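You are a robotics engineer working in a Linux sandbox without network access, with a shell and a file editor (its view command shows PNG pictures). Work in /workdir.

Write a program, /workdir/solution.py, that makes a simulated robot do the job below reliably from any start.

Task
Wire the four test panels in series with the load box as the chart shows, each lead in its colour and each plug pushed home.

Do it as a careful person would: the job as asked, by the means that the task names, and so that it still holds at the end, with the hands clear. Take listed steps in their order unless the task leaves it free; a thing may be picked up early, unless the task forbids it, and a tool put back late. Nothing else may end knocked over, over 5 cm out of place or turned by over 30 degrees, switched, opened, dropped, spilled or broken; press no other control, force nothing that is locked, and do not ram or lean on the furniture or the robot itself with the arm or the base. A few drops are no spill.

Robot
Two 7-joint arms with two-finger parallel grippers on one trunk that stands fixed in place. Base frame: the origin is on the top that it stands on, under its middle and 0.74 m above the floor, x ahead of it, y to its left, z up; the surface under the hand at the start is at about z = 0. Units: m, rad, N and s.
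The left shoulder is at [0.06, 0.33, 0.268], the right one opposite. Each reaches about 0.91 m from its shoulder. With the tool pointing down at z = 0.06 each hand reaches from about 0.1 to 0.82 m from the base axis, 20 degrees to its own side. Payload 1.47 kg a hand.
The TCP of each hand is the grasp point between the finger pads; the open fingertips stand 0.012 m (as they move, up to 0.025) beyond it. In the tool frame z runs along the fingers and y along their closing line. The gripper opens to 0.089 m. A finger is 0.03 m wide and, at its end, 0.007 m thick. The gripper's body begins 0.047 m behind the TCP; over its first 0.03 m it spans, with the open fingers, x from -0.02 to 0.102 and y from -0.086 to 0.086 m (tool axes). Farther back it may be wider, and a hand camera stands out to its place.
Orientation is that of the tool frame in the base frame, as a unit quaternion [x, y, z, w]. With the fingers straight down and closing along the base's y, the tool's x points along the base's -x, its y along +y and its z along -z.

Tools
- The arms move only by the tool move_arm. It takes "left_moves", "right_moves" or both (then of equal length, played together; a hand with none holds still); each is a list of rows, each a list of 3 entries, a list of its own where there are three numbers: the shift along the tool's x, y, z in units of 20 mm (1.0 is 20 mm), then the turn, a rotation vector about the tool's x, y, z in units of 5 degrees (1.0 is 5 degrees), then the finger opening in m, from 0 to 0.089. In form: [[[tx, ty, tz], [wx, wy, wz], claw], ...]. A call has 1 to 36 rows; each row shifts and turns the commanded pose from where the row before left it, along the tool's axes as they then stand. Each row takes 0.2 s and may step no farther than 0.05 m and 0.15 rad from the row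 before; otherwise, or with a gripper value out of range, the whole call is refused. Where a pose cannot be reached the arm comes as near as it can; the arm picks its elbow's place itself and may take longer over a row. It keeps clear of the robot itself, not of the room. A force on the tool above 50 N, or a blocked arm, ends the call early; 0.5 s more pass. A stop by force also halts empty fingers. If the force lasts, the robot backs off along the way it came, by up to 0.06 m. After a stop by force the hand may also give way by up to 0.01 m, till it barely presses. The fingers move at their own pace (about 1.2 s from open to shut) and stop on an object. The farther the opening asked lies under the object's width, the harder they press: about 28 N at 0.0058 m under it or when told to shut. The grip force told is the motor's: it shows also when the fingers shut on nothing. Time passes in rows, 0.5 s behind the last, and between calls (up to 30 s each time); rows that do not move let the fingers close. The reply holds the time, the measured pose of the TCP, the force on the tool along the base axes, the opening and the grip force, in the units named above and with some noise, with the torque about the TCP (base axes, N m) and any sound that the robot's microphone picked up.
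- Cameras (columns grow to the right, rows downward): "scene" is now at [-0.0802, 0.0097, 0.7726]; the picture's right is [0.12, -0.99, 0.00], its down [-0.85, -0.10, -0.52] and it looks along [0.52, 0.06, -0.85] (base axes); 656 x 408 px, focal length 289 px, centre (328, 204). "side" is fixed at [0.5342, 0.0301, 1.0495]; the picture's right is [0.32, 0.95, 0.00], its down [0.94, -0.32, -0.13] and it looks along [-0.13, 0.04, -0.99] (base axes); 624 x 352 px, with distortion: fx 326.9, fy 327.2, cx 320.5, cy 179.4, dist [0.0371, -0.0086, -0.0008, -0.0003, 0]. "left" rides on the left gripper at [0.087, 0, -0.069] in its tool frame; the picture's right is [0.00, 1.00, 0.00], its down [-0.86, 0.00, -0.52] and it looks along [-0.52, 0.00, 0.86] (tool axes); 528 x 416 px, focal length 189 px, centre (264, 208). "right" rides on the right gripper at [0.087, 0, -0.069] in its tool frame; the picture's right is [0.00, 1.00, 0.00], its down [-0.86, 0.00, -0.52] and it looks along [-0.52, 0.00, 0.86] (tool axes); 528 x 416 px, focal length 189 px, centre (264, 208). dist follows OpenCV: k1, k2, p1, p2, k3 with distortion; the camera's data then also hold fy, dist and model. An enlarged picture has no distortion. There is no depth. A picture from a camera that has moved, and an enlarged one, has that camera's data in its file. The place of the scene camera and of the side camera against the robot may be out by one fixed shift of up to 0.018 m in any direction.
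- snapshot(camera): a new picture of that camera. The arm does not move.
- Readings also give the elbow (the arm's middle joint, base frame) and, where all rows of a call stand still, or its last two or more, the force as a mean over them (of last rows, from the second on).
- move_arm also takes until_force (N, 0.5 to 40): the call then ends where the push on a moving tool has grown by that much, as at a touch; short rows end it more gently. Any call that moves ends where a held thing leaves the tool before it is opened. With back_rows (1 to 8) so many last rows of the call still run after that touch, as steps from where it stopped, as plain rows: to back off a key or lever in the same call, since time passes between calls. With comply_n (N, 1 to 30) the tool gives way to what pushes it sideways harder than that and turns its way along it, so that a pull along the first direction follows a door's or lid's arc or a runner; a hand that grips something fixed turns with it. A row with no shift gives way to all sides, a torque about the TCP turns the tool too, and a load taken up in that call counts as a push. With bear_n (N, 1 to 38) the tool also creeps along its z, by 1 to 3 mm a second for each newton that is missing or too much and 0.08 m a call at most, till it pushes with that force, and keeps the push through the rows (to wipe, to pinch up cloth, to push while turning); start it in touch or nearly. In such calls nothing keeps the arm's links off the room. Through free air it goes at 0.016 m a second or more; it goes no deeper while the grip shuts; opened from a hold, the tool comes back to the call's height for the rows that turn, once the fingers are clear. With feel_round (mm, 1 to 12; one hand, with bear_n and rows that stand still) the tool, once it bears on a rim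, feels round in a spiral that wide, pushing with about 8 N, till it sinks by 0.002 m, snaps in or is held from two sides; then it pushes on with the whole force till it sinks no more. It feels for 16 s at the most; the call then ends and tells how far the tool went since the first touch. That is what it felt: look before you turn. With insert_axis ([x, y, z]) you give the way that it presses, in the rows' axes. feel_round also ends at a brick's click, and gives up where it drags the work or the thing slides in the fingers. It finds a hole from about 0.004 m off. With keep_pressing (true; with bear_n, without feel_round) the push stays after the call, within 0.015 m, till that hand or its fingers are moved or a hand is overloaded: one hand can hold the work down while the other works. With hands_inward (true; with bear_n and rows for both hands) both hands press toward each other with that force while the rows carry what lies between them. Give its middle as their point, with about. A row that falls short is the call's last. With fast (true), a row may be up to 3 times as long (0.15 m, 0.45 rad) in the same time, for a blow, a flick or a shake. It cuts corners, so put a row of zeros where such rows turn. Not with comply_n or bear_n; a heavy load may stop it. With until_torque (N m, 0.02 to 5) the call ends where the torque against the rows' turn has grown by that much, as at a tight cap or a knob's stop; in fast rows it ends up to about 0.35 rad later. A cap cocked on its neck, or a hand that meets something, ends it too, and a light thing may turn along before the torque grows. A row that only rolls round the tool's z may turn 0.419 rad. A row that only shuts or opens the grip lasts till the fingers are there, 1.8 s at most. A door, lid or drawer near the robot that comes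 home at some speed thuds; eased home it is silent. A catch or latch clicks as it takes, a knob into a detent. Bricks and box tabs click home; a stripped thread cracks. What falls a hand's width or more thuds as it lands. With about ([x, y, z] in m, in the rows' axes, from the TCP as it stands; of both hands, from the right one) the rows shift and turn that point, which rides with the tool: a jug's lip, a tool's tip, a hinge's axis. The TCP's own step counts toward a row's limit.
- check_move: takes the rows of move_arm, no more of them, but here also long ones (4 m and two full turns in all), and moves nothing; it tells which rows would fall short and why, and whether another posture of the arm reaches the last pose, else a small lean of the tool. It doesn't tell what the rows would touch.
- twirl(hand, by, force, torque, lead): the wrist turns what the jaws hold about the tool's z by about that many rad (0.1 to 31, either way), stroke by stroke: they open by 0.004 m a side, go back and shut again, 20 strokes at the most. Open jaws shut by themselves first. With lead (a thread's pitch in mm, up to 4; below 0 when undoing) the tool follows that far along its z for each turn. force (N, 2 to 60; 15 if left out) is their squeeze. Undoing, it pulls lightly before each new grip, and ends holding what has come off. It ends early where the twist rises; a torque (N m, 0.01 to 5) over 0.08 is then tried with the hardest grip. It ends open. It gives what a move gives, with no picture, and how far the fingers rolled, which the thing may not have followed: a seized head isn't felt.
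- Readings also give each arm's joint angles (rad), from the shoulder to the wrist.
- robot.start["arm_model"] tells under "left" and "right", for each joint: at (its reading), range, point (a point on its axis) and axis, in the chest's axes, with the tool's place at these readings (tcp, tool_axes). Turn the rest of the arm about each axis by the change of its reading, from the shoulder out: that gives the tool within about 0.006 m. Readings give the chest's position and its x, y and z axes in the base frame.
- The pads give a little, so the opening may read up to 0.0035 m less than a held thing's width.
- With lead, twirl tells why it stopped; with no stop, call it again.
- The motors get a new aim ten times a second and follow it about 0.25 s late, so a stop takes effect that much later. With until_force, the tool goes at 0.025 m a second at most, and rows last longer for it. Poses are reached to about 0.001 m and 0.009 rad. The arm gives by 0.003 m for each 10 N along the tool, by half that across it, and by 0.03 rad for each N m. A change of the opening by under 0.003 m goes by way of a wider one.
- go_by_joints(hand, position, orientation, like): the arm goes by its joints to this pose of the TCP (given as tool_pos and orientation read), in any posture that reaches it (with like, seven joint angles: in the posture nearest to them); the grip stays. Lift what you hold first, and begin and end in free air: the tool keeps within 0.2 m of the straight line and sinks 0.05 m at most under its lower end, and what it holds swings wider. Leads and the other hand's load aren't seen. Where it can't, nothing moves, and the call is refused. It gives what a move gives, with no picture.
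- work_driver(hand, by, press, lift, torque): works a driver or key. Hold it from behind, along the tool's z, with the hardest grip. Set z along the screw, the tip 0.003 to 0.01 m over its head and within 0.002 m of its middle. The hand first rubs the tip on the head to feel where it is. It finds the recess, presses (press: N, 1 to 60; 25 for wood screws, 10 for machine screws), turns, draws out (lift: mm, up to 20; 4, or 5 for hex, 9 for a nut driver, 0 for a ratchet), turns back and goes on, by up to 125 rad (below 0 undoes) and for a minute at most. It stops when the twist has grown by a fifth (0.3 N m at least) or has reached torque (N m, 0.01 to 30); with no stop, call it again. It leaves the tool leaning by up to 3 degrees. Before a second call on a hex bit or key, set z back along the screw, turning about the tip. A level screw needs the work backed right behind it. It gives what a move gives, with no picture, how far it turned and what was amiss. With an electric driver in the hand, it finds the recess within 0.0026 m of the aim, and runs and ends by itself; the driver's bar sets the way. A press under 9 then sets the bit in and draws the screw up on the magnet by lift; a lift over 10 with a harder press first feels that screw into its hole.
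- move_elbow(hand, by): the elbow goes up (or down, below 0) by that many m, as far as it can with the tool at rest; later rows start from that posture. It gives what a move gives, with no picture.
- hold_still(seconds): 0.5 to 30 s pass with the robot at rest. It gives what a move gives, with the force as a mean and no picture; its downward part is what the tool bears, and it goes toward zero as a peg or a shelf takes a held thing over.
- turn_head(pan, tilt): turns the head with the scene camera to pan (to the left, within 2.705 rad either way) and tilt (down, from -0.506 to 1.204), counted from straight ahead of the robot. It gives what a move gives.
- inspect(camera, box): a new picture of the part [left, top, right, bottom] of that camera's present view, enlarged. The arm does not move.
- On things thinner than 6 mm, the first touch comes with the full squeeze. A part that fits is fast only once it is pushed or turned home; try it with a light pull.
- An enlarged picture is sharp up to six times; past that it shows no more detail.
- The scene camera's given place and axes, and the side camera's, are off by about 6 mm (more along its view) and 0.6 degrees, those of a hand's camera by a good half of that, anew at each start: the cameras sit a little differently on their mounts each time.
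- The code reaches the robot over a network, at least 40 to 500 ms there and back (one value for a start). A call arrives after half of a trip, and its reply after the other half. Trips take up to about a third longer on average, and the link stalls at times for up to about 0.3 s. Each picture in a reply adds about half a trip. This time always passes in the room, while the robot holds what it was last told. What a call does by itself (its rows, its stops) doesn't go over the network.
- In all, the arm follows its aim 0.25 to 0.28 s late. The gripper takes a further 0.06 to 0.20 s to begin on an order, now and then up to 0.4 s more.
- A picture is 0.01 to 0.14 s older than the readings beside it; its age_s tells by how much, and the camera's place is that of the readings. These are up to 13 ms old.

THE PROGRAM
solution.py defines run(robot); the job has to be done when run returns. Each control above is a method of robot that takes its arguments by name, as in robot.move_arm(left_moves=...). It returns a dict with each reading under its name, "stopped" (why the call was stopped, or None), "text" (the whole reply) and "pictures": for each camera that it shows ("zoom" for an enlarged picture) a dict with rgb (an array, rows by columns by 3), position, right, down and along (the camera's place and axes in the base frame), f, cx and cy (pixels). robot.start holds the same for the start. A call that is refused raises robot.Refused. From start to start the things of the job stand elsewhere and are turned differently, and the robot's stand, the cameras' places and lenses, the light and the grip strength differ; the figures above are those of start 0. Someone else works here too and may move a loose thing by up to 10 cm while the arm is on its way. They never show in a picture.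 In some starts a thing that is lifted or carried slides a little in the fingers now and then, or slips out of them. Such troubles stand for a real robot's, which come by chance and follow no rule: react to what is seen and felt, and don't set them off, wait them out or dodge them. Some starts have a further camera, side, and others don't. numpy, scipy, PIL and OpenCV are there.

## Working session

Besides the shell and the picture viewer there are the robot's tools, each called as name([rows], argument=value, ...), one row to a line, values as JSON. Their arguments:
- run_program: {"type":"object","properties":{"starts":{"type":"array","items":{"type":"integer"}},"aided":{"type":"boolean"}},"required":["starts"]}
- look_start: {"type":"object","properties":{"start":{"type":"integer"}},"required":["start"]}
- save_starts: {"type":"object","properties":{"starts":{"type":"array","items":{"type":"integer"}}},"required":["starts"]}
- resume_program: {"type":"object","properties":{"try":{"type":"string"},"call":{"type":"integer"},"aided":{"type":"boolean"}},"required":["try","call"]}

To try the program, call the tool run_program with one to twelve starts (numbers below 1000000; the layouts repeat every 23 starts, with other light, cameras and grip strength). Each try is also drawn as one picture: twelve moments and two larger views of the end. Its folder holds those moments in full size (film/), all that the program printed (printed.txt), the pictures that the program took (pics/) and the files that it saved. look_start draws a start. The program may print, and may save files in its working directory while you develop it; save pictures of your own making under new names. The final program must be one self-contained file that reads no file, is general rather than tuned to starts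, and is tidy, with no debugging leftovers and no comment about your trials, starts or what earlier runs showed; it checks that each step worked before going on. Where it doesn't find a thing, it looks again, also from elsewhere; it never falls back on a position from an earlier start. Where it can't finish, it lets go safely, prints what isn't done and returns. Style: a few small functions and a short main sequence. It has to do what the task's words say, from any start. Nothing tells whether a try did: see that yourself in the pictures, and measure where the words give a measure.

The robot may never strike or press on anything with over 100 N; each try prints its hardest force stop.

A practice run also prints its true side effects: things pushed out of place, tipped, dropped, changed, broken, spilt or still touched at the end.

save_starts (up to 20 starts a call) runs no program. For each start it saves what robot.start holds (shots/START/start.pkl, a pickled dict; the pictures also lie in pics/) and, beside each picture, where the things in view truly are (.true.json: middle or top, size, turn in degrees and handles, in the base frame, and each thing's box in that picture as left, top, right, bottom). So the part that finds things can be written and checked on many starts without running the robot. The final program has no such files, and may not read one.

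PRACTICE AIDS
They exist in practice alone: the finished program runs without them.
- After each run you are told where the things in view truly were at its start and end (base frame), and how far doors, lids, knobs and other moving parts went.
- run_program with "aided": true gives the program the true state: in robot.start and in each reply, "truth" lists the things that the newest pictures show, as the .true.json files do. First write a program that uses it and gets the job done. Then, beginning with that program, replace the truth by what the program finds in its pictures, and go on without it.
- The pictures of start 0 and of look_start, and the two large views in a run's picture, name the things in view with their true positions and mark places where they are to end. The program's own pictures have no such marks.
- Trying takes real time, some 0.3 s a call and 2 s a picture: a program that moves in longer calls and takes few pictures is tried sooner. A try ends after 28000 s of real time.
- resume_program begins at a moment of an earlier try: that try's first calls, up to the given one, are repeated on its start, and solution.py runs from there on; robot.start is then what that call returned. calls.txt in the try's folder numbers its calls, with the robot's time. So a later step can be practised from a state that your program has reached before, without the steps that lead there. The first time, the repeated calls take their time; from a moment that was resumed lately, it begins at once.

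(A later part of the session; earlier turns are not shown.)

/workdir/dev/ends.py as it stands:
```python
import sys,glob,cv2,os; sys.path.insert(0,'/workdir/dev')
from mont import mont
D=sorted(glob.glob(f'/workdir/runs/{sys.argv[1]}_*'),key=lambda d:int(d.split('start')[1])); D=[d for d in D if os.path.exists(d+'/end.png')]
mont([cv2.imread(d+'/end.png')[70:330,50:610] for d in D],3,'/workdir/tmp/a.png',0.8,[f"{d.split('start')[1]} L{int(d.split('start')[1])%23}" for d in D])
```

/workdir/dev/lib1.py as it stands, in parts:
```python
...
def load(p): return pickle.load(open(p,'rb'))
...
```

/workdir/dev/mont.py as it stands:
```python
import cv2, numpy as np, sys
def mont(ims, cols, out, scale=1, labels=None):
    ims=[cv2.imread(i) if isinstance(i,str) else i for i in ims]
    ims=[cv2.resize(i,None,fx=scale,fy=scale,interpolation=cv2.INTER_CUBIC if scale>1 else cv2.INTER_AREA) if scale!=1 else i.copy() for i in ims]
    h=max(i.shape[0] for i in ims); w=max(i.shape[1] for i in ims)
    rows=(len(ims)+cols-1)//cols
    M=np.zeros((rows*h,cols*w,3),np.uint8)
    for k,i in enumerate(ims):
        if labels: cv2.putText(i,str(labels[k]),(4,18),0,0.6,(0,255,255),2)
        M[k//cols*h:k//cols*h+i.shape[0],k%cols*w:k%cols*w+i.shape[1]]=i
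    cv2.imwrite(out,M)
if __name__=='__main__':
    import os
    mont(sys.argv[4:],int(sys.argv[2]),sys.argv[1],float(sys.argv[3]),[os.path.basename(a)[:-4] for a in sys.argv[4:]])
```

run_program(starts=[126,132,125,130,117,122,136,115,124,127,128,120])

```text
start 126: the program ran to its end; ended at 731 s after 375 calls; force stops 0; side effects: none; picture: runs/016_start126/film.png
truly, at the start (base frame, m): red lead middle [0.19, 0.045, 0.003]; red plug middle [0.249, 0.162, 0.007], turned -54.0 degrees; red plug middle [0.316, 0.069, 0.007], turned -52.0 degrees; blue lead middle [0.263, 0.0, 0.004]; blue plug middle [0.394, 0.006, 0.007], turned -114.0 degrees; blue plug middle [0.332, -0.121, 0.007], turned -128.0 degrees; blue lead middle [0.274, -0.133, 0.003]; blue plug middle [0.381, -0.057, 0.007], turned -83.0 degrees; blue plug middle [0.396, -0.177, 0.007], turned -82.0 degrees; blue lead middle [0.244, -0.297, 0.003]; blue plug middle [0.347, -0.217, 0.007], turned -80.0 degrees; blue plug middle [0.369, -0.335, 0.007], turned -80.0 degrees; black lead middle [0.301, -0.508, 0.003]; black plug middle [0.396, -0.419, 0.007], turned -74.0 degrees; black plug middle [0.429, -0.534, 0.007], turned -74.0 degrees
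truly, at the end (base frame, m): red lead middle [0.36, 0.063, 0.019]; red plug middle [0.456, 0.197, 0.034], turned -89.0 degrees; red plug middle [0.456, -0.073, 0.034], turned -90.0 degrees; blue lead middle [0.341, 0.099, 0.016]; blue plug middle [0.456, 0.139, 0.034], turned -90.0 degrees; blue plug middle [0.456, 0.062, 0.034], turned -90.0 degrees; blue lead middle [0.35, -0.101, 0.015]; blue plug middle [0.456, 0.004, 0.034], turned -90.0 degrees; blue plug middle [0.456, -0.208, 0.034], turned -90.0 degrees; blue lead middle [0.341, -0.301, 0.015]; blue plug middle [0.456, -0.266, 0.034], turned -90.0 degrees; blue plug middle [0.456, -0.343, 0.034], turned -90.0 degrees; black lead middle [0.359, -0.266, 0.021]; black plug middle [0.456, -0.131, 0.034], turned -90.0 degrees; black plug middle [0.456, -0.401, 0.034], turned -90.0 degrees

start 132: the program ran to its end; ended at 735 s after 384 calls; force stops 0; side effects: none; picture: runs/016_start132/film.png
truly, at the start (base frame, m): red lead middle [0.238, 0.077, 0.003]; red plug middle [0.327, 0.166, 0.007], turned -80.0 degrees; red plug middle [0.37, 0.052, 0.007], turned -71.0 degrees; blue lead middle [0.19, 0.043, 0.004]; blue plug middle [0.289, 0.112, 0.007], turned -86.0 degrees; blue plug middle [0.32, 0.009, 0.007], turned -81.0 degrees; blue lead middle [0.193, -0.108, 0.003]; blue plug middle [0.311, -0.052, 0.007], turned -92.0 degrees; blue plug middle [0.307, -0.171, 0.007], turned -92.0 degrees; blue lead middle [0.141, -0.188, 0.004]; blue plug middle [0.247, -0.108, 0.007], turned -80.0 degrees; blue plug middle [0.265, -0.228, 0.007], turned -80.0 degrees; black lead middle [0.192, -0.451, 0.003]; black plug middle [0.294, -0.37, 0.007], turned -79.0 degrees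; black plug middle [0.317, -0.487, 0.007], turned -79.0 degrees
truly, at the end (base frame, m): red lead middle [0.31, 0.061, 0.02]; red plug middle [0.406, 0.197, 0.034], turned -90.0 degrees; red plug middle [0.406, -0.073, 0.034], turned -90.0 degrees; blue lead middle [0.291, 0.1, 0.016]; blue plug middle [0.406, 0.139, 0.034], turned -90.0 degrees; blue plug middle [0.406, 0.062, 0.034], turned -90.0 degrees; blue lead middle [0.299, -0.101, 0.016]; blue plug middle [0.406, 0.004, 0.034], turned -90.0 degrees; blue plug middle [0.406, -0.208, 0.034], turned -90.0 degrees; blue lead middle [0.293, -0.311, 0.014]; blue plug middle [0.406, -0.266, 0.034], turned -90.0 degrees; blue plug middle [0.406, -0.343, 0.034], turned -90.0 degrees; black lead middle [0.309, -0.265, 0.021]; black plug middle [0.406, -0.131, 0.034], turned -89.0 degrees; black plug middle [0.406, -0.401, 0.034], turned -90.0 degrees

start 125: the program ran to its end; ended at 739 s after 382 calls; force stops 0; side effects: none; picture: runs/016_start125/film.png
truly, at the start (base frame, m): red lead middle [0.217, 0.466, 0.003]; red plug middle [0.338, 0.516, 0.007], turned -95.0 degrees; red plug middle [0.327, 0.396, 0.007], turned -95.0 degrees; blue lead middle [0.133, 0.186, 0.003]; blue plug middle [0.249, 0.248, 0.007], turned -89.0 degrees; blue plug middle [0.251, 0.128, 0.007], turned -89.0 degrees; blue lead middle [0.245, 0.125, 0.005]; blue plug middle [0.375, 0.156, 0.007], turned -110.0 degrees; blue plug middle [0.334, 0.044, 0.007], turned -110.0 degrees; blue lead middle [0.177, -0.041, 0.003]; blue plug middle [0.247, 0.07, 0.007], turned -60.0 degrees; blue plug middle [0.308, -0.034, 0.007], turned -60.0 degrees; black lead middle [0.241, -0.207, 0.003];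 black plug middle [0.331, -0.113, 0.007], turned -71.0 degrees; black plug middle [0.37, -0.226, 0.007], turned -71.0 degrees
truly, at the end (base frame, m): red lead middle [0.309, 0.26, 0.022]; red plug middle [0.406, 0.397, 0.034], turned -90.0 degrees; red plug middle [0.406, 0.127, 0.034], turned -90.0 degrees; blue lead middle [0.302, 0.268, 0.018]; blue plug middle [0.406, 0.339, 0.034], turned -90.0 degrees; blue plug middle [0.406, 0.262, 0.034], turned -90.0 degrees; blue lead middle [0.309, 0.111, 0.019]; blue plug middle [0.406, 0.204, 0.034], turned -89.0 degrees; blue plug middle [0.406, -0.008, 0.034], turned -90.0 degrees; blue lead middle [0.291, -0.1, 0.015]; blue plug middle [0.406, -0.066, 0.034], turned -90.0 degrees; blue plug middle [0.406, -0.143, 0.034], turned -90.0 degrees; black lead middle [0.309, -0.065, 0.021]; black plug middle [0.406, 0.069, 0.034], turned -90.0 degrees; black plug middle [0.406, -0.201, 0.034], turned -90.0 degrees

start 130: the program ran to its end; ended at 965 s after 433 calls; force stops 2, the hardest at 50 N; side effects: none; picture: runs/016_start130/film.png
truly, at the start (base frame, m): red lead middle [0.283, 0.238, 0.003]; red plug middle [0.391, 0.311, 0.007], turned -82.0 degrees; red plug middle [0.406, 0.192, 0.007], turned -83.0 degrees; blue lead middle [0.248, 0.208, 0.004]; blue plug middle [0.38, 0.236, 0.007], turned -102.0 degrees; blue plug middle [0.341, 0.126, 0.007], turned -101.0 degrees; blue lead middle [0.277, -0.081, 0.004]; blue plug middle [0.408, -0.043, 0.007], turned -97.0 degrees; blue plug middle [0.374, -0.167, 0.007], turned -103.0 degrees; blue lead middle [0.284, -0.211, 0.003]; blue plug middle [0.378, -0.12, 0.007], turned -78.0 degrees; blue plug middle [0.412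, -0.237, 0.007], turned -74.0 degrees; black lead middle [0.172, -0.204, 0.003]; black plug middle [0.299, -0.178, 0.007], turned -103.0 degrees; black plug middle [0.271, -0.283, 0.007], turned -102.0 degrees
truly, at the end (base frame, m): red lead middle [0.36, 0.161, 0.019]; red plug middle [0.456, 0.297, 0.034], turned -90.0 degrees; red plug middle [0.456, 0.027, 0.034], turned -90.0 degrees; blue lead middle [0.341, 0.202, 0.016]; blue plug middle [0.456, 0.239, 0.034], turned -90.0 degrees; blue plug middle [0.456, 0.162, 0.034], turned -90.0 degrees; blue lead middle [0.35, -0.002, 0.014]; blue plug middle [0.456, 0.104, 0.034], turned -90.0 degrees; blue plug middle [0.456, -0.108, 0.034], turned -90.0 degrees; blue lead middle [0.357, -0.175, 0.019]; blue plug middle [0.456, -0.166, 0.034], turned -90.0 degrees; blue plug middle [0.456, -0.243, 0.034], turned -90.0 degrees; black lead middle [0.359, -0.167, 0.019]; black plug middle [0.456, -0.031, 0.034], turned -90.0 degrees; black plug middle [0.456, -0.301, 0.034], turned -90.0 degrees

start 117: the program ran to its end; ended at 760 s after 323 calls; force stops 0; side effects: none; picture: runs/016_start117/film.png
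truly, at the start (base frame, m): red lead middle [0.221, 0.425, 0.003]; red plug middle [0.35, 0.445, 0.007], turned -108.0 degrees; red plug middle [0.312, 0.332, 0.007], turned -108.0 degrees; blue lead middle [0.159, 0.163, 0.003]; blue plug middle [0.279, 0.216, 0.007], turned -93.0 degrees; blue plug middle [0.272, 0.096, 0.007], turned -93.0 degrees; blue lead middle [0.177, 0.024, 0.003]; blue plug middle [0.306, 0.049, 0.007], turned -106.0 degrees; blue plug middle [0.27, -0.066, 0.007], turned -101.0 degrees; blue lead middle [0.153, -0.079, 0.004]; blue plug middle [0.255, 0.0, 0.007], turned -81.0 degrees; blue plug middle [0.279, -0.119, 0.007], turned -79.0 degrees; black lead middle [0.24, -0.436, 0.003]; black plug middle [0.321, -0.333, 0.007], turned -65.0 degrees; black plug middle [0.37, -0.442, 0.007], turned -65.0 degrees
truly, at the end (base frame, m): red lead middle [0.259, 0.162, 0.021]; red plug middle [0.356, 0.297, 0.034], turned -90.0 degrees; red plug middle [0.356, 0.027, 0.034], turned -90.0 degrees; blue lead middle [0.241, 0.198, 0.015]; blue plug middle [0.356, 0.239, 0.034], turned -90.0 degrees; blue plug middle [0.356, 0.162, 0.034], turned -90.0 degrees; blue lead middle [0.249, -0.001, 0.015]; blue plug middle [0.356, 0.104, 0.034], turned -90.0 degrees; blue plug middle [0.356, -0.108, 0.034], turned -90.0 degrees; blue lead middle [0.241, -0.202, 0.015]; blue plug middle [0.356, -0.166, 0.034], turned -90.0 degrees; blue plug middle [0.356, -0.243, 0.034], turned -90.0 degrees; black lead middle [0.259, -0.165, 0.022]; black plug middle [0.356, -0.031, 0.034], turned -90.0 degrees; black plug middle [0.356, -0.301, 0.034], turned -90.0 degrees

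start 122: the program ran to its end; ended at 760 s after 367 calls; force stops 0; side effects: none; picture: runs/016_start122/film.png
truly, at the start (base frame, m): red lead middle [0.305, 0.271, 0.003]; red plug middle [0.418, 0.336, 0.007], turned -87.0 degrees; red plug middle [0.424, 0.216, 0.007], turned -87.0 degrees; blue lead middle [0.225, 0.0, 0.005]; blue plug middle [0.319, 0.072, 0.007], turned -82.0 degrees; blue plug middle [0.36, -0.025, 0.007], turned -80.0 degrees; blue lead middle [0.272, -0.017, 0.003]; blue plug middle [0.403, 0.018, 0.007], turned -103.0 degrees; blue plug middle [0.368, -0.093, 0.007], turned -96.0 degrees; blue lead middle [0.232, -0.13, 0.003]; blue plug middle [0.362, -0.148, 0.007], turned -122.0 degrees; blue plug middle [0.294, -0.245, 0.007], turned -126.0 degrees; black lead middle [0.304, -0.401, 0.003]; black plug middle [0.425, -0.351, 0.007], turned -95.0 degrees; black plug middle [0.415, -0.471, 0.007], turned -95.0 degrees
truly, at the end (base frame, m): red lead middle [0.36, 0.112, 0.016]; red plug middle [0.456, 0.247, 0.034], turned -90.0 degrees; red plug middle [0.456, -0.023, 0.034], turned -90.0 degrees; blue lead middle [0.341, 0.149, 0.017]; blue plug middle [0.456, 0.189, 0.034], turned -90.0 degrees; blue plug middle [0.456, 0.112, 0.034], turned -90.0 degrees; blue lead middle [0.363, -0.076, 0.018]; blue plug middle [0.456, 0.054, 0.034], turned -89.0 degrees; blue plug middle [0.456, -0.158, 0.034], turned -90.0 degrees; blue lead middle [0.355, -0.239, 0.021]; blue plug middle [0.456, -0.216, 0.034], turned -90.0 degrees; blue plug middle [0.456, -0.293, 0.034], turned -90.0 degrees; black lead middle [0.359, -0.216, 0.019]; black plug middle [0.456, -0.081, 0.034], turned -90.0 degrees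; black plug middle [0.456, -0.351, 0.034], turned -91.0 degrees

start 136: the program ran to its end; ended at 622 s after 343 calls; force stops 0; side effects: none; picture: runs/016_start136/film.png
truly, at the start (base frame, m): red lead middle [0.27, 0.223, 0.003]; red plug middle [0.336, 0.336, 0.007], turned -58.0 degrees; red plug middle [0.4, 0.234, 0.007], turned -58.0 degrees; blue lead middle [0.247, 0.038, 0.004]; blue plug middle [0.368, 0.071, 0.007], turned -103.0 degrees; blue plug middle [0.349, -0.056, 0.007], turned -110.0 degrees; blue lead middle [0.272, -0.087, 0.003]; blue plug middle [0.36, 0.012, 0.007], turned -76.0 degrees; blue plug middle [0.404, -0.123, 0.007], turned -72.0 degrees; blue lead middle [0.267, -0.262, 0.003]; blue plug middle [0.355, -0.166, 0.007], turned -70.0 degrees; blue plug middle [0.397, -0.278, 0.007], turned -70.0 degrees; black lead middle [0.282, -0.393, 0.003]; black plug middle [0.404, -0.345, 0.007], turned -96.0 degrees; black plug middle [0.392, -0.464, 0.007], turned -96.0 degrees
truly, at the end (base frame, m): red lead middle [0.359, 0.111, 0.021]; red plug middle [0.456, 0.247, 0.034], turned -90.0 degrees; red plug middle [0.456, -0.023, 0.034], turned -90.0 degrees; blue lead middle [0.341, 0.147, 0.015]; blue plug middle [0.456, 0.189, 0.034], turned -90.0 degrees; blue plug middle [0.456, 0.112, 0.034], turned -90.0 degrees; blue lead middle [0.349, -0.051, 0.015]; blue plug middle [0.456, 0.054, 0.034], turned -90.0 degrees; blue plug middle [0.456, -0.158, 0.034], turned -90.0 degrees; blue lead middle [0.341, -0.252, 0.015]; blue plug middle [0.456, -0.216, 0.034], turned -90.0 degrees; blue plug middle [0.456, -0.293, 0.034], turned -90.0 degrees; black lead middle [0.359, -0.215, 0.021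]; black plug middle [0.456, -0.081, 0.034], turned -90.0 degrees; black plug middle [0.456, -0.351, 0.034], turned -90.0 degrees

start 115: the program ran to its end; ended at 701 s after 358 calls; force stops 0; side effects: none; picture: runs/016_start115/film.png
truly, at the start (base frame, m): red lead middle [0.327, 0.492, 0.003]; red plug middle [0.457, 0.488, 0.007], turned -119.0 degrees; red plug middle [0.399, 0.383, 0.007], turned -119.0 degrees; blue lead middle [0.246, 0.163, 0.003]; blue plug middle [0.377, 0.165, 0.007], turned -116.0 degrees; blue plug middle [0.324, 0.058, 0.007], turned -116.0 degrees; blue lead middle [0.292, 0.078, 0.004]; blue plug middle [0.416, 0.112, 0.007], turned -101.0 degrees; blue plug middle [0.394, -0.006, 0.007], turned -103.0 degrees; blue lead middle [0.236, -0.159, 0.003]; blue plug middle [0.346, -0.08, 0.007], turned -78.0 degrees; blue plug middle [0.357, -0.2, 0.007], turned -84.0 degrees; black lead middle [0.253, -0.163, 0.005]; black plug middle [0.379, -0.155, 0.007], turned -113.0 degrees; black plug middle [0.34, -0.263, 0.007], turned -115.0 degrees
truly, at the end (base frame, m): red lead middle [0.359, 0.212, 0.021]; red plug middle [0.456, 0.347, 0.034], turned -90.0 degrees; red plug middle [0.456, 0.077, 0.034], turned -90.0 degrees; blue lead middle [0.348, 0.223, 0.016]; blue plug middle [0.456, 0.289, 0.034], turned -90.0 degrees; blue plug middle [0.456, 0.212, 0.034], turned -90.0 degrees; blue lead middle [0.355, 0.069, 0.016]; blue plug middle [0.456, 0.154, 0.034], turned -90.0 degrees; blue plug middle [0.456, -0.058, 0.034], turned -90.0 degrees; blue lead middle [0.362, -0.17, 0.036]; blue plug middle [0.456, -0.116, 0.034], turned -90.0 degrees; blue plug middle [0.456, -0.193,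 0.034], turned -90.0 degrees; black lead middle [0.361, -0.124, 0.044]; black plug middle [0.456, 0.019, 0.034], turned -90.0 degrees; black plug middle [0.456, -0.251, 0.034], turned -90.0 degrees

start 124: the program ran to its end; ended at 940 s after 393 calls; force stops 0; side effects: none; picture: runs/016_start124/film.png
truly, at the start (base frame, m): red lead middle [0.201, 0.22, 0.003]; red plug middle [0.316, 0.28, 0.007], turned -90.0 degrees; red plug middle [0.317, 0.16, 0.007], turned -90.0 degrees; blue lead middle [0.28, 0.036, 0.005]; blue plug middle [0.38, 0.118, 0.007], turned -82.0 degrees; blue plug middle [0.406, -0.003, 0.007], turned -77.0 degrees; blue lead middle [0.268, 0.057, 0.003]; blue plug middle [0.397, 0.052, 0.007], turned -118.0 degrees; blue plug middle [0.339, -0.054, 0.007], turned -124.0 degrees; blue lead middle [0.271, -0.17, 0.003]; blue plug middle [0.381, -0.1, 0.007], turned -84.0 degrees; blue plug middle [0.392, -0.219, 0.007], turned -84.0 degrees; black lead middle [0.341, -0.36, 0.003]; black plug middle [0.472, -0.353, 0.007], turned -114.0 degrees; black plug middle [0.423, -0.463, 0.007], turned -114.0 degrees
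truly, at the end (base frame, m): red lead middle [0.359, 0.161, 0.02]; red plug middle [0.456, 0.297, 0.034], turned -90.0 degrees; red plug middle [0.456, 0.027, 0.034], turned -90.0 degrees; blue lead middle [0.353, 0.165, 0.015]; blue plug middle [0.456, 0.239, 0.034], turned -90.0 degrees; blue plug middle [0.455, 0.162, 0.034], turned -90.0 degrees; blue lead middle [0.36, 0.018, 0.015]; blue plug middle [0.456, 0.104, 0.034], turned -90.0 degrees; blue plug middle [0.456, -0.108, 0.034], turned -90.0 degrees; blue lead middle [0.342, -0.2, 0.014]; blue plug middle [0.456, -0.166, 0.034], turned -90.0 degrees; blue plug middle [0.456, -0.243, 0.034], turned -90.0 degrees; black lead middle [0.359, -0.165, 0.02]; black plug middle [0.456, -0.031, 0.034], turned -90.0 degrees; black plug middle [0.456, -0.301, 0.034], turned -90.0 degrees

start 127: the program ran to its end; ended at 662 s after 345 calls; force stops 0; side effects: none; picture: runs/016_start127/film.png
truly, at the start (base frame, m): red lead middle [0.366, 0.467, 0.003]; red plug middle [0.496, 0.454, 0.007], turned -123.0 degrees; red plug middle [0.43, 0.354, 0.007], turned -123.0 degrees; blue lead middle [0.266, 0.255, 0.003]; blue plug middle [0.396, 0.245, 0.007], turned -122.0 degrees; blue plug middle [0.335, 0.145, 0.007], turned -120.0 degrees; blue lead middle [0.296, 0.078, 0.003]; blue plug middle [0.423, 0.109, 0.007], turned -103.0 degrees; blue plug middle [0.395, -0.007, 0.007], turned -103.0 degrees; blue lead middle [0.232, -0.201, 0.003]; blue plug middle [0.332, -0.117, 0.007], turned -77.0 degrees; blue plug middle [0.359, -0.234, 0.007], turned -77.0 degrees; black lead middle [0.324, -0.446, 0.003]; black plug middle [0.38, -0.328, 0.007], turned -53.0 degrees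; black plug middle [0.452, -0.424, 0.007], turned -53.0 degrees
truly, at the end (base frame, m): red lead middle [0.359, 0.162, 0.021]; red plug middle [0.456, 0.297, 0.034], turned -90.0 degrees; red plug middle [0.456, 0.027, 0.034], turned -90.0 degrees; blue lead middle [0.341, 0.197, 0.015]; blue plug middle [0.456, 0.239, 0.034], turned -90.0 degrees; blue plug middle [0.456, 0.162, 0.034], turned -90.0 degrees; blue lead middle [0.349, -0.001, 0.015]; blue plug middle [0.456, 0.104, 0.034], turned -90.0 degrees; blue plug middle [0.456, -0.108, 0.034], turned -90.0 degrees; blue lead middle [0.341, -0.2, 0.015]; blue plug middle [0.456, -0.166, 0.034], turned -90.0 degrees; blue plug middle [0.456, -0.243, 0.034], turned -90.0 degrees; black lead middle [0.359, -0.166, 0.021]; black plug middle [0.456, -0.031, 0.034], turned -90.0 degrees; black plug middle [0.456, -0.301, 0.034], turned -90.0 degrees

start 128: the program ran to its end; ended at 944 s after 381 calls; force stops 0; side effects: none; picture: runs/016_start128/film.png
truly, at the start (base frame, m): red lead middle [0.261, 0.297, 0.003]; red plug middle [0.392, 0.289, 0.007], turned -121.0 degrees; red plug middle [0.329, 0.186, 0.007], turned -122.0 degrees; blue lead middle [0.297, 0.151, 0.003]; blue plug middle [0.403, 0.228, 0.007], turned -81.0 degrees; blue plug middle [0.421, 0.109, 0.007], turned -81.0 degrees; blue lead middle [0.242, -0.005, 0.004]; blue plug middle [0.361, 0.048, 0.007], turned -93.0 degrees; blue plug middle [0.354, -0.072, 0.007], turned -93.0 degrees; blue lead middle [0.296, -0.083, 0.003]; blue plug middle [0.405, -0.011, 0.007], turned -84.0 degrees; blue plug middle [0.418, -0.13, 0.007], turned -84.0 degrees; black lead middle [0.292, -0.331, 0.003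]; black plug middle [0.406, -0.269, 0.007], turned -89.0 degrees; black plug middle [0.409, -0.388, 0.007], turned -89.0 degrees
truly, at the end (base frame, m): red lead middle [0.359, 0.161, 0.021]; red plug middle [0.456, 0.297, 0.034], turned -90.0 degrees; red plug middle [0.456, 0.027, 0.034], turned -90.0 degrees; blue lead middle [0.341, 0.197, 0.015]; blue plug middle [0.456, 0.239, 0.034], turned -90.0 degrees; blue plug middle [0.456, 0.162, 0.034], turned -90.0 degrees; blue lead middle [0.349, -0.003, 0.016]; blue plug middle [0.456, 0.104, 0.034], turned -90.0 degrees; blue plug middle [0.456, -0.108, 0.034], turned -90.0 degrees; blue lead middle [0.387, -0.151, 0.027]; blue plug middle [0.455, -0.166, 0.034], turned -90.0 degrees; blue plug middle [0.456, -0.243, 0.034], turned -90.0 degrees; black lead middle [0.36, -0.164, 0.019]; black plug middle [0.456, -0.031, 0.034], turned -90.0 degrees; black plug middle [0.456, -0.301, 0.034], turned -90.0 degrees

start 120: the program ran to its end; ended at 672 s after 354 calls; force stops 0; side effects: none; picture: runs/016_start120/film.png
truly, at the start (base frame, m): red lead middle [0.358, 0.362, 0.003]; red plug middle [0.433, 0.47, 0.007], turned -62.0 degrees; red plug middle [0.489, 0.364, 0.007], turned -62.0 degrees; blue lead middle [0.15, -0.003, 0.003]; blue plug middle [0.224, 0.105, 0.007], turned -62.0 degrees; blue plug middle [0.281, -0.001, 0.007], turned -62.0 degrees; blue lead middle [0.239, -0.191, 0.003]; blue plug middle [0.277, -0.07, 0.007], turned -52.0 degrees; blue plug middle [0.38, -0.168, 0.007], turned -53.0 degrees; blue lead middle [0.234, -0.196, 0.004]; blue plug middle [0.346, -0.119, 0.007], turned -80.0 degrees; blue plug middle [0.35, -0.236, 0.007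], turned -76.0 degrees; black lead middle [0.231, -0.379, 0.003]; black plug middle [0.339, -0.306, 0.007], turned -83.0 degrees; black plug middle [0.354, -0.425, 0.007], turned -83.0 degrees
truly, at the end (base frame, m): red lead middle [0.309, 0.163, 0.018]; red plug middle [0.406, 0.297, 0.034], turned -89.0 degrees; red plug middle [0.406, 0.027, 0.034], turned -90.0 degrees; blue lead middle [0.306, 0.17, 0.018]; blue plug middle [0.406, 0.239, 0.034], turned -90.0 degrees; blue plug middle [0.406, 0.162, 0.034], turned -90.0 degrees; blue lead middle [0.299, -0.002, 0.015]; blue plug middle [0.406, 0.104, 0.034], turned -90.0 degrees; blue plug middle [0.406, -0.108, 0.034], turned -90.0 degrees; blue lead middle [0.291, -0.203, 0.015]; blue plug middle [0.406, -0.166, 0.034], turned -90.0 degrees; blue plug middle [0.406, -0.243, 0.034], turned -90.0 degrees; black lead middle [0.309, -0.165, 0.021]; black plug middle [0.406, -0.031, 0.034], turned -90.0 degrees; black plug middle [0.406, -0.301, 0.034], turned -90.0 degrees
```

```bash
cd /workdir && python3 dev/sum.py 016 && python3 dev/ends.py 016; cat dev/ev.sh
```

```text
115 ends: calls 358 real 1804 cpu 138 F23 ey0.50 out (-0.9, 0.4) MAKE WAY [36, 50]
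117 ends: calls 323 real 1765 cpu 125 F22 ey0.51 out (-0.7, 0.4) 
120 ends: calls 354 real 1731 cpu 137 F22 ey0.45 out (-0.6, 0.3) DRAW OUT [188, 222]
122 ends: calls 367 real 1895 cpu 137 F22 ey0.47 out (-0.6, 0.2) MAKE WAY [32]; DRAW OUT [179]
124 ends: calls 393 real 2216 cpu 154 F22 ey0.41 out (-0.9, 0.6) MAKE WAY [32, 45]; a lead got caught or slipped out while i [170]; DRAW OUT [199, 288]
125 ends: calls 382 real 1918 cpu 160 F21 ey0.43 out (-1.2, 0.4) MAKE WAY [36, 52]; there is no room to grip a blue plug [92, 97]; DRAW OUT [214]
126 ends: calls 375 real 1851 cpu 130 F21 ey0.53 out (-0.9, 0.1) MAKE WAY [32, 52]
127 ends: calls 345 real 1687 cpu 136 F21 ey0.47 out (-1.5, 0.3) DRAW OUT [213]
128 ends: calls 381 real 2130 cpu 165 F22 ey0.41 out (-0.7, 0.4) MAKE WAY [32, 49, 67]
130 ends: calls 433 real 2241 cpu 176 F21 ey0.47 out (-0.8, 0.4) MAKE WAY [32, 47, 66, 71]; there is no room to grip a black plug [68]; no arm gets there [71]; the plug has shifted in the fingers [113]; DRAW OUT [234, 352]; no plug sits squarely between the finger [321, 333, 345]
132 ends: calls 384 real 1848 cpu 138 F22 ey0.54 out (-1.0, 0.6) MAKE WAY [32, 53, 75]
136 ends: calls 343 real 1615 cpu 124 F22 ey0.47 out (-0.6, 1.2) REPUSH [335]
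#!/bin/bash
# ev.sh run lo hi [pattern]
awk -v lo=$2 -v hi=$3 '/^[0-9]+ /{n=$1} n>=lo&&n<=hi' /workdir/runs/$1/log.txt | grep -E "${4:-^(SURVEY|MAKE|PLUG_IN|PICK|HELD|DRAW|UNPLUG|TROUBLE)}" | sed -E 's/wire_up>persist>(lay_wire>)?//; s/plug_in>//; s/ +/ /g; s/ 0.0065\]/]/; s/extra \[\]//' | cut -c1-${5:-150}
```

View /workdir/tmp/a.png

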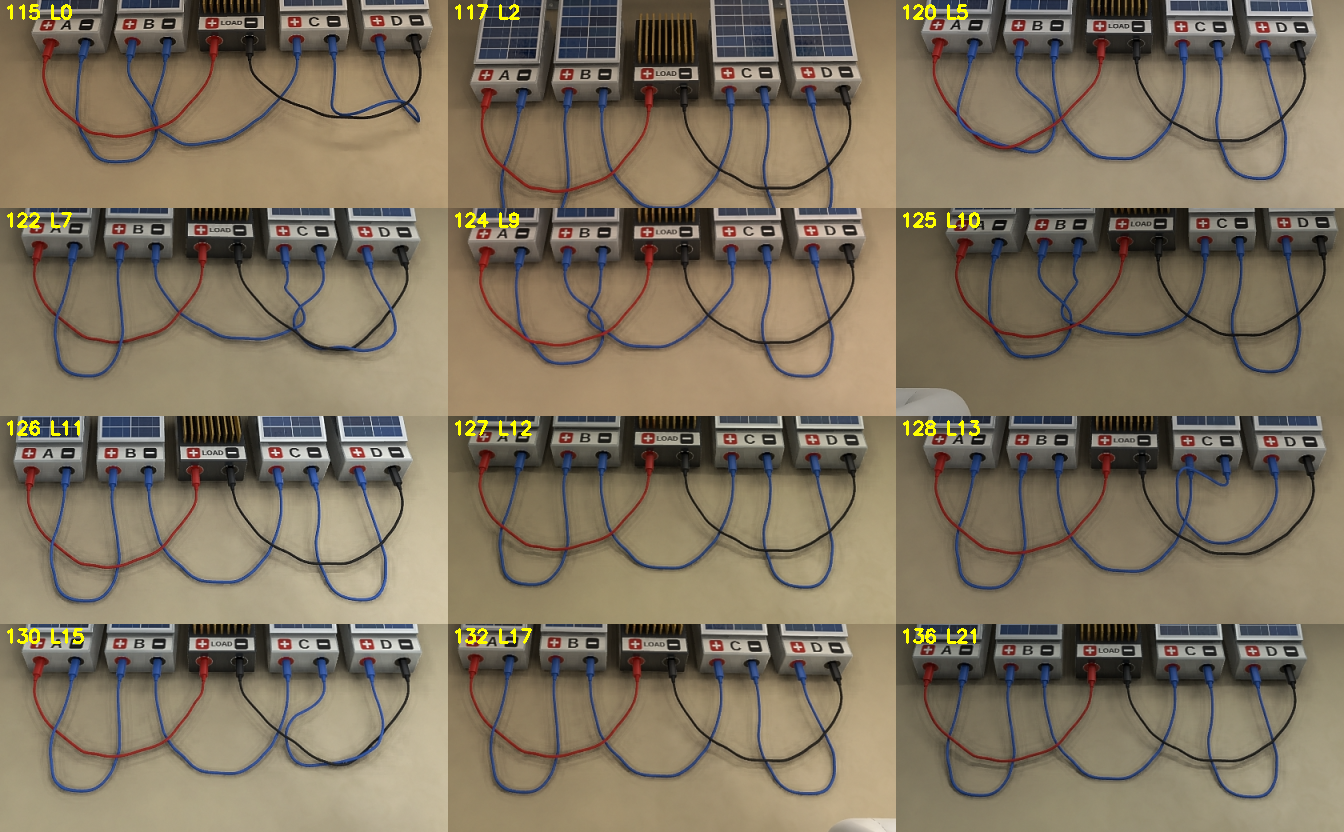

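```bash
cd /workdir && grep -n -i -E "stop|50 N|force" runs/016_start130/log.txt | grep -v "until_force\|F \[" | head; dev/ev.sh 016_start130 310 356 '.' 230 | grep -v -E "take_picture|inspect" | head -80; cat runs/016_start130/printed.txt; ls runs/016_start130 | head -50
```

```text
310 let_go>set_claw>rest R t=699.5 [0.4526, -0.301, 0.055] yaw 0.3 F [-0.4, -0.2, 0.3] w 0.0246 ey -0.3198 
311 let_go>move R t=701.0 [0.4533, -0.3011, 0.0608] yaw 0.1 F [-6.3, -1.2, 7.5] w 0.0254 ey -0.3209 {'until_force': 8} ['stopped in row 2 (right hand): the force on the tool changed by as much as was asked; the ']
312 let_go>rise>move R t=702.7 [0.4552, -0.3014, 0.1482] yaw 0.2 F [-0.2, 1.0, -0.6] w 0.0249 ey -0.3326 
313 survey>map_table>swing_camera>swing R t=704.9 [0.3217, -0.2485, 0.4814] yaw -0.0 F [0.1, -0.8, -1.3] w 0.0249 ey -0.3584 
SURVEY 315 [9-1.19 c5 L384 m25] 
PLUG_IN black [ 0.3094 -0.1583] 19 -> 5
316 pick>swing R t=711.3 [0.3039, -0.1593, 0.1496] yaw 19.2 F [1.1, -0.1, 0.1] w 0.0249 ey -0.3836 
PICK 317 score 1.13 (0.0, -0.015, 0.025) 
318 pick>grip_plug>move R t=714.4 [0.3092, -0.1762, 0.0729] yaw 19.6 F [0.5, -0.1, -0.3] w 0.0249 ey -0.3513 
319 pick>grip_plug>settle>move R t=715.5 [0.311, -0.1743, 0.0723] yaw 19.6 F [0.1, 0.4, -0.6] w 0.0249 ey -0.3456 
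320 pick>grip_plug>move R t=719.3 [0.3081, -0.1583, 0.0293] yaw 19.6 F [0.7, 1.5, -0.4] w 0.0249 ey -0.3164 {'until_force': 5} 
321 pick>grip_plug>set_claw>rest R t=721.1 [0.3084, -0.1585, 0.0294] yaw 19.3 F [0.1, 0.9, -0.2] w 0.0211 ey -0.3157 ['stops so far: 1, the hardest at 50 N', 'stopped in row 1 (right hand): the force on the tool passed its limit a
Trying again: no plug sits squarely between the fingers.
TROUBLE no plug sits squarely between the fingers
322 free_hand>lay_down>move R t=722.4 [0.3095, -0.1554, 0.0378] yaw 19.3 F [-3.4, 1.1, 15.1] w 0.0031 ey -0.3214 {'until_force': 3} ['stops so far: 1, the hardest at 50 N', 'stopped in row 1 (right hand): the force on the tool cha
323 free_hand>lay_down>let_go>set_claw>rest R t=724.7 [0.3092, -0.1566, 0.0385] yaw 19.5 F [-0.3, -0.1, -0.2] w 0.0251 ey -0.3204 ['stops so far: 1, the hardest at 50 N']
324 free_hand>lay_down>let_go>move R t=727.5 [0.301, -0.1611, 0.0728] yaw 19.5 F [0.0, 0.7, 0.4] w 0.0251 ey -0.3501 {'until_force': 8} ['stops so far: 1, the hardest at 50 N']
325 free_hand>lay_down>let_go>rise>move R t=729.0 [0.3009, -0.1603, 0.1494] yaw 19.5 F [-0.8, 0.8, 0.0] w 0.0251 ey -0.3857 ['stops so far: 1, the hardest at 50 N']
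326 survey>map_table>swing_camera>swing R t=731.2 [0.3214, -0.2482, 0.4817] yaw -0.0 F [-0.1, 0.3, 0.7] w 0.0251 ey -0.36 ['stops so far: 1, the hardest at 50 N']
SURVEY 328 [9-1.29 c4 L384 m26] 
PLUG_IN black [ 0.3218 -0.1579] 28 -> 5
329 pick>swing R t=737.7 [0.3172, -0.1602, 0.1503] yaw 28.1 F [0.6, 0.2, 1.2] w 0.0251 ey -0.3732 ['stops so far: 1, the hardest at 50 N']
PICK 330 score 1.20 (0.0, -0.015, 0.025) 
331 pick>grip_plug>move R t=740.5 [0.3237, -0.174, 0.0724] yaw 25.9 F [-0.6, -0.8, -0.7] w 0.0251 ey -0.3422 ['stops so far: 1, the hardest at 50 N']
332 pick>grip_plug>move R t=744.2 [0.3187, -0.1591, 0.0301] yaw 26.0 F [0.0, 0.1, 0.6] w 0.0251 ey -0.3112 {'until_force': 5} ['stops so far: 1, the hardest at 50 N']
333 pick>grip_plug>set_claw>rest R t=746.2 [0.3201, -0.1575, 0.0373] yaw 26.2 F [-3.0, -0.8, 18.1] w 0.0038 ey -0.3164 ['stops so far: 1, the hardest at 50 N']
Trying again: no plug sits squarely between the fingers.
TROUBLE no plug sits squarely between the fingers
334 free_hand>lay_down>move R t=747.5 [0.3198, -0.158, 0.0381] yaw 26.3 F [-0.4, 0.3, 2.9] w 0.0038 ey -0.318 {'until_force': 3} ['stops so far: 1, the hardest at 50 N', 'stopped in row 2 (right hand): the force on the tool change
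335 free_hand>lay_down>let_go>set_claw>rest R t=748.9 [0.3189, -0.1592, 0.0368] yaw 26.3 F [-0.4, -0.6, 0.0] w 0.0248 ey -0.3172 ['stops so far: 1, the hardest at 50 N']
336 free_hand>lay_down>let_go>move R t=751.8 [0.3124, -0.1629, 0.0837] yaw 26.2 F [0.0, 1.1, 0.3] w 0.0248 ey -0.348 {'until_force': 8} ['stops so far: 1, the hardest at 50 N']
337 free_hand>lay_down>let_go>rise>move R t=753.3 [0.3099, -0.1623, 0.1488] yaw 26.2 F [-0.3, 0.0, -0.3] w 0.0248 ey -0.3771 ['stops so far: 1, the hardest at 50 N']
338 survey>map_table>swing_camera>swing R t=755.6 [0.3221, -0.2491, 0.4814] yaw 0.2 F [0.0, -0.1, 0.5] w 0.0248 ey -0.3577 ['stops so far: 1, the hardest at 50 N']
SURVEY 340 [9-1.16 c4 L380 m25] 
PLUG_IN black [ 0.3235 -0.1577] 32 -> 5
341 pick>swing R t=761.7 [0.319, -0.16, 0.1505] yaw 31.9 F [0.7, 0.1, -1.0] w 0.0248 ey -0.3708 ['stops so far: 1, the hardest at 50 N']
PICK 342 score 0.93 (0.0, -0.015, 0.025) 
343 pick>grip_plug>move R t=764.5 [0.3204, -0.1788, 0.072] yaw 30.9 F [0.6, -0.2, 0.8] w 0.0248 ey -0.347 ['stops so far: 1, the hardest at 50 N']
344 pick>grip_plug>move R t=768.1 [0.3113, -0.1649, 0.0305] yaw 30.9 F [-0.5, 0.0, 0.4] w 0.0248 ey -0.3157 {'until_force': 5} ['stops so far: 1, the hardest at 50 N']
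345 pick>grip_plug>set_claw>rest R t=770.1 [0.3119, -0.1645, 0.0316] yaw 30.9 F [0.6, 0.1, -0.5] w 0.0066 ey -0.3163 ['stops so far: 2, the hardest at 50 N', 'stopped in row 1 (right hand): the force on the tool passed its limit a
Trying again: no plug sits squarely between the fingers.
TROUBLE no plug sits squarely between the fingers
346 free_hand>lay_down>move R t=771.6 [0.3122, -0.1641, 0.0282] yaw 30.9 F [1.0, 0.3, 0.8] w 0.0029 ey -0.3145 {'until_force': 3} ['stops so far: 2, the hardest at 50 N']
347 free_hand>lay_down>let_go>set_claw>rest R t=773.1 [0.3122, -0.1641, 0.0282] yaw 30.9 F [-0.3, 0.6, 0.7] w 0.0253 ey -0.3145 ['stops so far: 2, the hardest at 50 N']
348 free_hand>lay_down>let_go>move R t=776.2 [0.306, -0.1683, 0.0828] yaw 30.9 F [1.4, 0.9, 1.8] w 0.0253 ey -0.3573 {'until_force': 8} ['stops so far: 2, the hardest at 50 N']
349 free_hand>lay_down>let_go>rise>move R t=777.7 [0.3061, -0.168, 0.1501] yaw 30.9 F [-0.1, 0.7, 0.4] w 0.0253 ey -0.3798 ['stops so far: 2, the hardest at 50 N']
350 survey>map_table>swing_camera>swing R t=779.9 [0.3218, -0.2485, 0.4809] yaw 0.3 F [0.1, -0.9, 0.8] w 0.0253 ey -0.3615 ['stops so far: 2, the hardest at 50 N']
SURVEY 352 [9-1.17 c4 L384 m26] 
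PLUG_IN black [ 0.3669 -0.1473] 37 -> 5
DRAW OUT 32 [ 0.2497 -0.2468] 1.0879574297775827
353 draw_out>grip_cable>swing R t=787.0 [0.2498, -0.2467, 0.1501] yaw 62.3 F [-0.7, 0.1, 0.2] w 0.0253 ey -0.4154 ['stops so far: 2, the hardest at 50 N']
354 draw_out>grip_cable>move R t=788.4 [0.2489, -0.2467, 0.0826] yaw 62.4 F [0.4, 0.4, -0.9] w 0.0159 ey -0.3984 ['stops so far: 2, the hardest at 50 N']
355 draw_out>grip_cable>settle>move R t=789.5 [0.2502, -0.2468, 0.0819] yaw 62.4 F [0.2, -0.3, -0.4] w 0.0159 ey -0.3957 ['stops so far: 2, the hardest at 50 N']
356 draw_out>grip_cable>move R t=793.3 [0.2502, -0.2476, 0.0256] yaw 62.4 F [0.1, -0.1, 0.3] w 0.0159 ey -0.3833 {'until_force': 4} ['stops so far: 2, the hardest at 50 N']
c0006.pkl
c0007.pkl
c0009.pkl
c0011.pkl
c0013.pkl
c0015.pkl
c0017.pkl
c0020.pkl
c0022.pkl
c0024.pkl
c0026.pkl
c0028.pkl
c0031.pkl
c0032.pkl
c0034.pkl
c0046.pkl
c0047.pkl
c0049.pkl
c0061.pkl
c0062.pkl
c0065.pkl
c0066.pkl
c0068.pkl
c0070.pkl
c0071.pkl
c0073.pkl
c0074.pkl
c0076.pkl
c0077.pkl
c0080.pkl
c0087.pkl
c0089.pkl
c0097.pkl
c0098.pkl
c0100.pkl
c0106.pkl
c0108.pkl
c0115.pkl
c0116.pkl
c0118.pkl
c0124.pkl
c0126.pkl
c0136.pkl
c0137.pkl
c0139.pkl
c0140.pkl
c0143.pkl
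c0151.pkl
c0153.pkl
c0161.pkl
```

```bash
cd /workdir && ls runs/016_start130 | grep -v pkl | head -20; ls runs/016_start130 | grep -E "3[0-5][0-9]"; grep -E "^(321|345) " runs/016_start130/log.txt; cat dev/wrap.py; cat dev/seq.py
```

```text
calls.txt
chart.png
end.png
film
film.png
k0034.png
k0049.png
k0068.png
k0080.png
k0100.png
k0118.png
k0143.png
k0164.png
k0190.png
k0211.png
k0248.png
k0270.png
k0297.png
k0317.png
k0330.png
c0303.pkl
c0305.pkl
c0314.pkl
c0315.pkl
c0317.pkl
c0327.pkl
c0328.pkl
c0330.pkl
c0339.pkl
c0340.pkl
c0342.pkl
c0351.pkl
c0352.pkl
k0317.png
k0330.png
k0342.png
s0315.png
s0328.png
s0340.png
s0352.png
321 wire_up>persist>lay_wire>plug_in>pick>grip_plug>set_claw>rest R t=721.1 [0.3084, -0.1585, 0.0294] yaw 19.3 F [0.1, 0.9, -0.2] w 0.0211 ey -0.3157  ['stops so far: 1, the hardest at 50 N', 'stopped in row 1 (right hand): the force on the tool passed its limit at 50 N (the reading']
345 wire_up>persist>lay_wire>plug_in>pick>grip_plug>set_claw>rest R t=770.1 [0.3119, -0.1645, 0.0316] yaw 30.9 F [0.6, 0.1, -0.5] w 0.0066 ey -0.3163  ['stops so far: 2, the hardest at 50 N', 'stopped in row 1 (right hand): the force on the tool passed its limit at 50 N (the reading']


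# ---- development wrapper (not part of the final program)
import pickle as _pk, time as _tm, traceback as _tb
def print(*a, file=None, flush=False, _p=print): _p(*a, file=file or _LOG, flush=True)
_LOG = open('log.txt', 'w')
def log(*a):
    with np.printoptions(precision=4, suppress=True, linewidth=250):
        print(*a, file=_LOG, flush=True)
BUDGET = 750
class _Budget(BaseException): pass
class _Spy:
    def __init__(s, r):
        s._r = r; s.start = r.start; s.Refused = r.Refused; s.n = 0; s.last = r.start; s.truth = r.start.get('truth'); s.t0 = _tm.time()
    def __getattr__(s, name):
        f = getattr(s._r, name)
        def g(**kw):
            s.n += 1
            if s.n == BUDGET: raise _Budget()
            who = '>'.join(x.name for x in _tb.extract_stack()[:-1] if x.name not in ('send', 'take_picture', '<listcomp>'))
            who = who.split('run>')[-1]
            try: r = f(**kw)
            except Exception as e:
                log(s.n, who, name, 'REFUSED', e); raise
            if r.get('truth'): s.truth = r['truth']
            if name in ('snapshot', 'inspect'):
                P = dict(list(r['pictures'].values())[0]); rgb = P.pop('rgb')
                P.update(png=cv2.imencode('.png', rgb)[1], who=who, kw=kw, truth=r.get('truth'), read={k: v for k, v in s.last.items() if k.startswith(('left', 'right'))})
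                _pk.dump(P, open(f'c{s.n:04d}.pkl', 'wb')); log(s.n, who, name, kw)
            elif name == 'check_move': log(s.n, who, r['text'][-300:].replace('\n', '|'))
            else:
                s.last = r
                h = kw.get('hand') or ('left' if 'left_moves' in kw else 'right')
                extra = [l[:90] for l in r['text'].split('\n') if not l.startswith(('t:', 'left_', 'right_', 'chest', 'head', 'left joints', 'right joints', 'truth'))]
                A = Rotation.from_quat(r[h + '_orientation']).as_matrix()
                log(s.n, who, h[0].upper(), f"t={r['t']}", r[h + '_tool_pos'], f"yaw {np.degrees(np.arctan2(A[1,0],A[0,0])):.1f} F", r[h + '_force'], 'w', r[h + '_width'], 'ey', r[h + '_elbow'][1], {k: v for k, v in kw.items() if k in ('until_force', 'bear_n', 'feel_round')} or '', extra or '')
            return r
        return g
_run = run
def run(robot):
    global SPY
    SPY = _Spy(robot)
    try: _run(SPY)
    except _Budget: log('TROUBLE BUDGET')
    except Exception: log('TROUBLE CRASH', _tb.format_exc()); raise
    finally: log('real', round(_tm.time() - SPY.t0), 'cpu', round(_tm.process_time()))
def _draw(T, plugs):
    im = np.ascontiguousarray(T.rgb.astype('u1')[..., ::-1]); im[T.off_table > 0] //= 2
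    px = lambda p: np.round((p[..., :2] - T.corner)[..., ::-1] / T.CELL).astype(np.int32)
    cols = [(0, 255, 0), (0, 255, 255), (255, 0, 255), (255, 255, 0), (255, 255, 255), (0, 128, 255)]; done = []; k = 0
    for p in plugs:
        cv2.polylines(im, [px(p.point(np.array([-.014, .014, .028, .014, -.014]), np.array([.009, .009, 0, -.009, -.009])))], True, (0, 255, 0))
        if p.cable is not None and p not in done:
            cv2.polylines(im, [px(p.cable)], False, cols[k % 6]); k += 1; done.append(p.mate)
    return im[::-1, ::-1]
def _tp(): return [(t['name'][:-5], np.array(t['centre']), t['yaw'] + 90, t.get('tilt')) for t in SPY.truth or [] if 'plug' in t['name']]
def _nm(p): return 'x' if p is None else p.socket if p.socket is not None else '%.2f' % p.score
def log_survey(T, plugs, loose):
    cv2.imwrite(f's{SPY.n:04d}.png', _draw(T, plugs))
    log('SURVEY', SPY.n, ' '.join(f"[{_nm(p)}-{_nm(p.mate)} c{p.cost:.0f} L{len(p.cable)*4} m{p.certainty:.0f}]" for p in plugs if p.mate is None or plugs.index(p) < plugs.index(p.mate)), 'extra', [round(float(p.score), 2) for p in loose if p not in plugs])
def log_pick(T, p, landing):
    cv2.imwrite(f'k{SPY.n:04d}.png', _draw(T, [p])); e = ''
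    if _tp():
        t = min(_tp(), key=lambda t: np.linalg.norm(t[1] - p.place)); d = (p.point(0.002) - t[1]) * 1000
        e = f"err along {d @ heading(p.yaw):.1f} left {d @ heading(p.yaw + np.pi / 2):.1f} yaw {np.degrees(wrap(p.yaw - np.radians(t[2]))):.0f} tilt {t[3]} z {t[1][2]}"
    log('PICK', SPY.n, 'score %.2f' % p.score, landing and (float(landing.ahead), float(landing.left), round(float(landing.draw_back), 3)), e)
def log_held(arm, pin, pitch=0.0, note=''):
    e = ''
    if _tp():
        t = min(_tp(), key=lambda t: np.linalg.norm(t[1] - arm.position)); a = np.radians(t[3] - 90); e = ('true tip', (arm.axes.T @ (t[1] - arm.position + 0.026 * np.array([np.cos(a), 0, np.sin(a)])) * 1000).round(1), 'pitch', t[3] - 90)
    log('HELD', SPY.n, 'pin', (pin * 1000).round(1), 'pitch %.1f' % np.degrees(pitch), note, *e)
def log_home(row, socket, body, end):
    e = ''
    if _tp():
        t = min(_tp(), key=lambda t: np.linalg.norm(t[1] - row.sockets[socket])); e = (t[0], ((t[1] - row.sockets[socket]) * 1000).round(1), t[3])
    log('HOME', SPY.n, socket, 'body %.3f out %.1f' % (body, end * 1000), *e)
def log_end(b):
    f = View(take_picture(SPY, 'scene'))
    P = take_picture(SPY, 'scene', box_around(f, np.array([b.row.point(0.25, 0.36), b.row.point(0.25, -0.36), b.row.point(-0.05, 0, 0.06)])))
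    cv2.imwrite('end.png', P['rgb'][..., ::-1])
    if _tp():
        for k, s in enumerate(b.row.sockets):
            t = min(_tp(), key=lambda t: np.linalg.norm(t[1] - s)); log('END', k, t[0], ((t[1] - s) * 1000).round(1), t[2], t[3])
    cv2.imwrite('chart.png', take_picture(SPY, 'scene', box_around(f, np.array([b.row.point(-0.25, 0.3, 0.48), b.row.point(-0.25, -0.3, 0.48), b.row.point(0, 0, 0.0)])))['rgb'][..., ::-1])
import sys,glob,os,cv2; sys.path.insert(0,'/workdir/dev')
from mont import mont
I=[];N=[]
for a in sys.argv[1:]:
    run,lo,hi,*x=a.split(':'); x=int(x[0]) if x else 220
    for f in sorted(glob.glob(f"/workdir/runs/{run.replace('_','_start')}/s[0-9]*.png")):
        n=int(os.path.basename(f)[1:5])
        if int(lo)<=n<=int(hi): I.append(cv2.imread(f)[:350,x:x+520]); N.append(f"{run[4:]}:{n}")
mont(I,4,'/workdir/tmp/a.png',0.7,N)
```

```bash
cd /workdir && python3 - <<'E'
import sys,pickle,cv2,glob
sys.path.insert(0,'dev')
from mont import mont
d='runs/016_start130/'
I=[];N=[]
for n in (317,330,342):
    P=pickle.load(open(d+f'c{n:04d}.pkl','rb')); I.append(cv2.imdecode(P['png'],1)[...,::-1].copy()); N.append(str(n))
for n in (317,330,342):
    I.append(cv2.resize(cv2.imread(d+f'k{n:04d}.png'),(528,528))[56:472]); N.append('k%d'%n)
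mont(I,3,'tmp/a.png',1.0,N)
E
```

```text
(no output)
```

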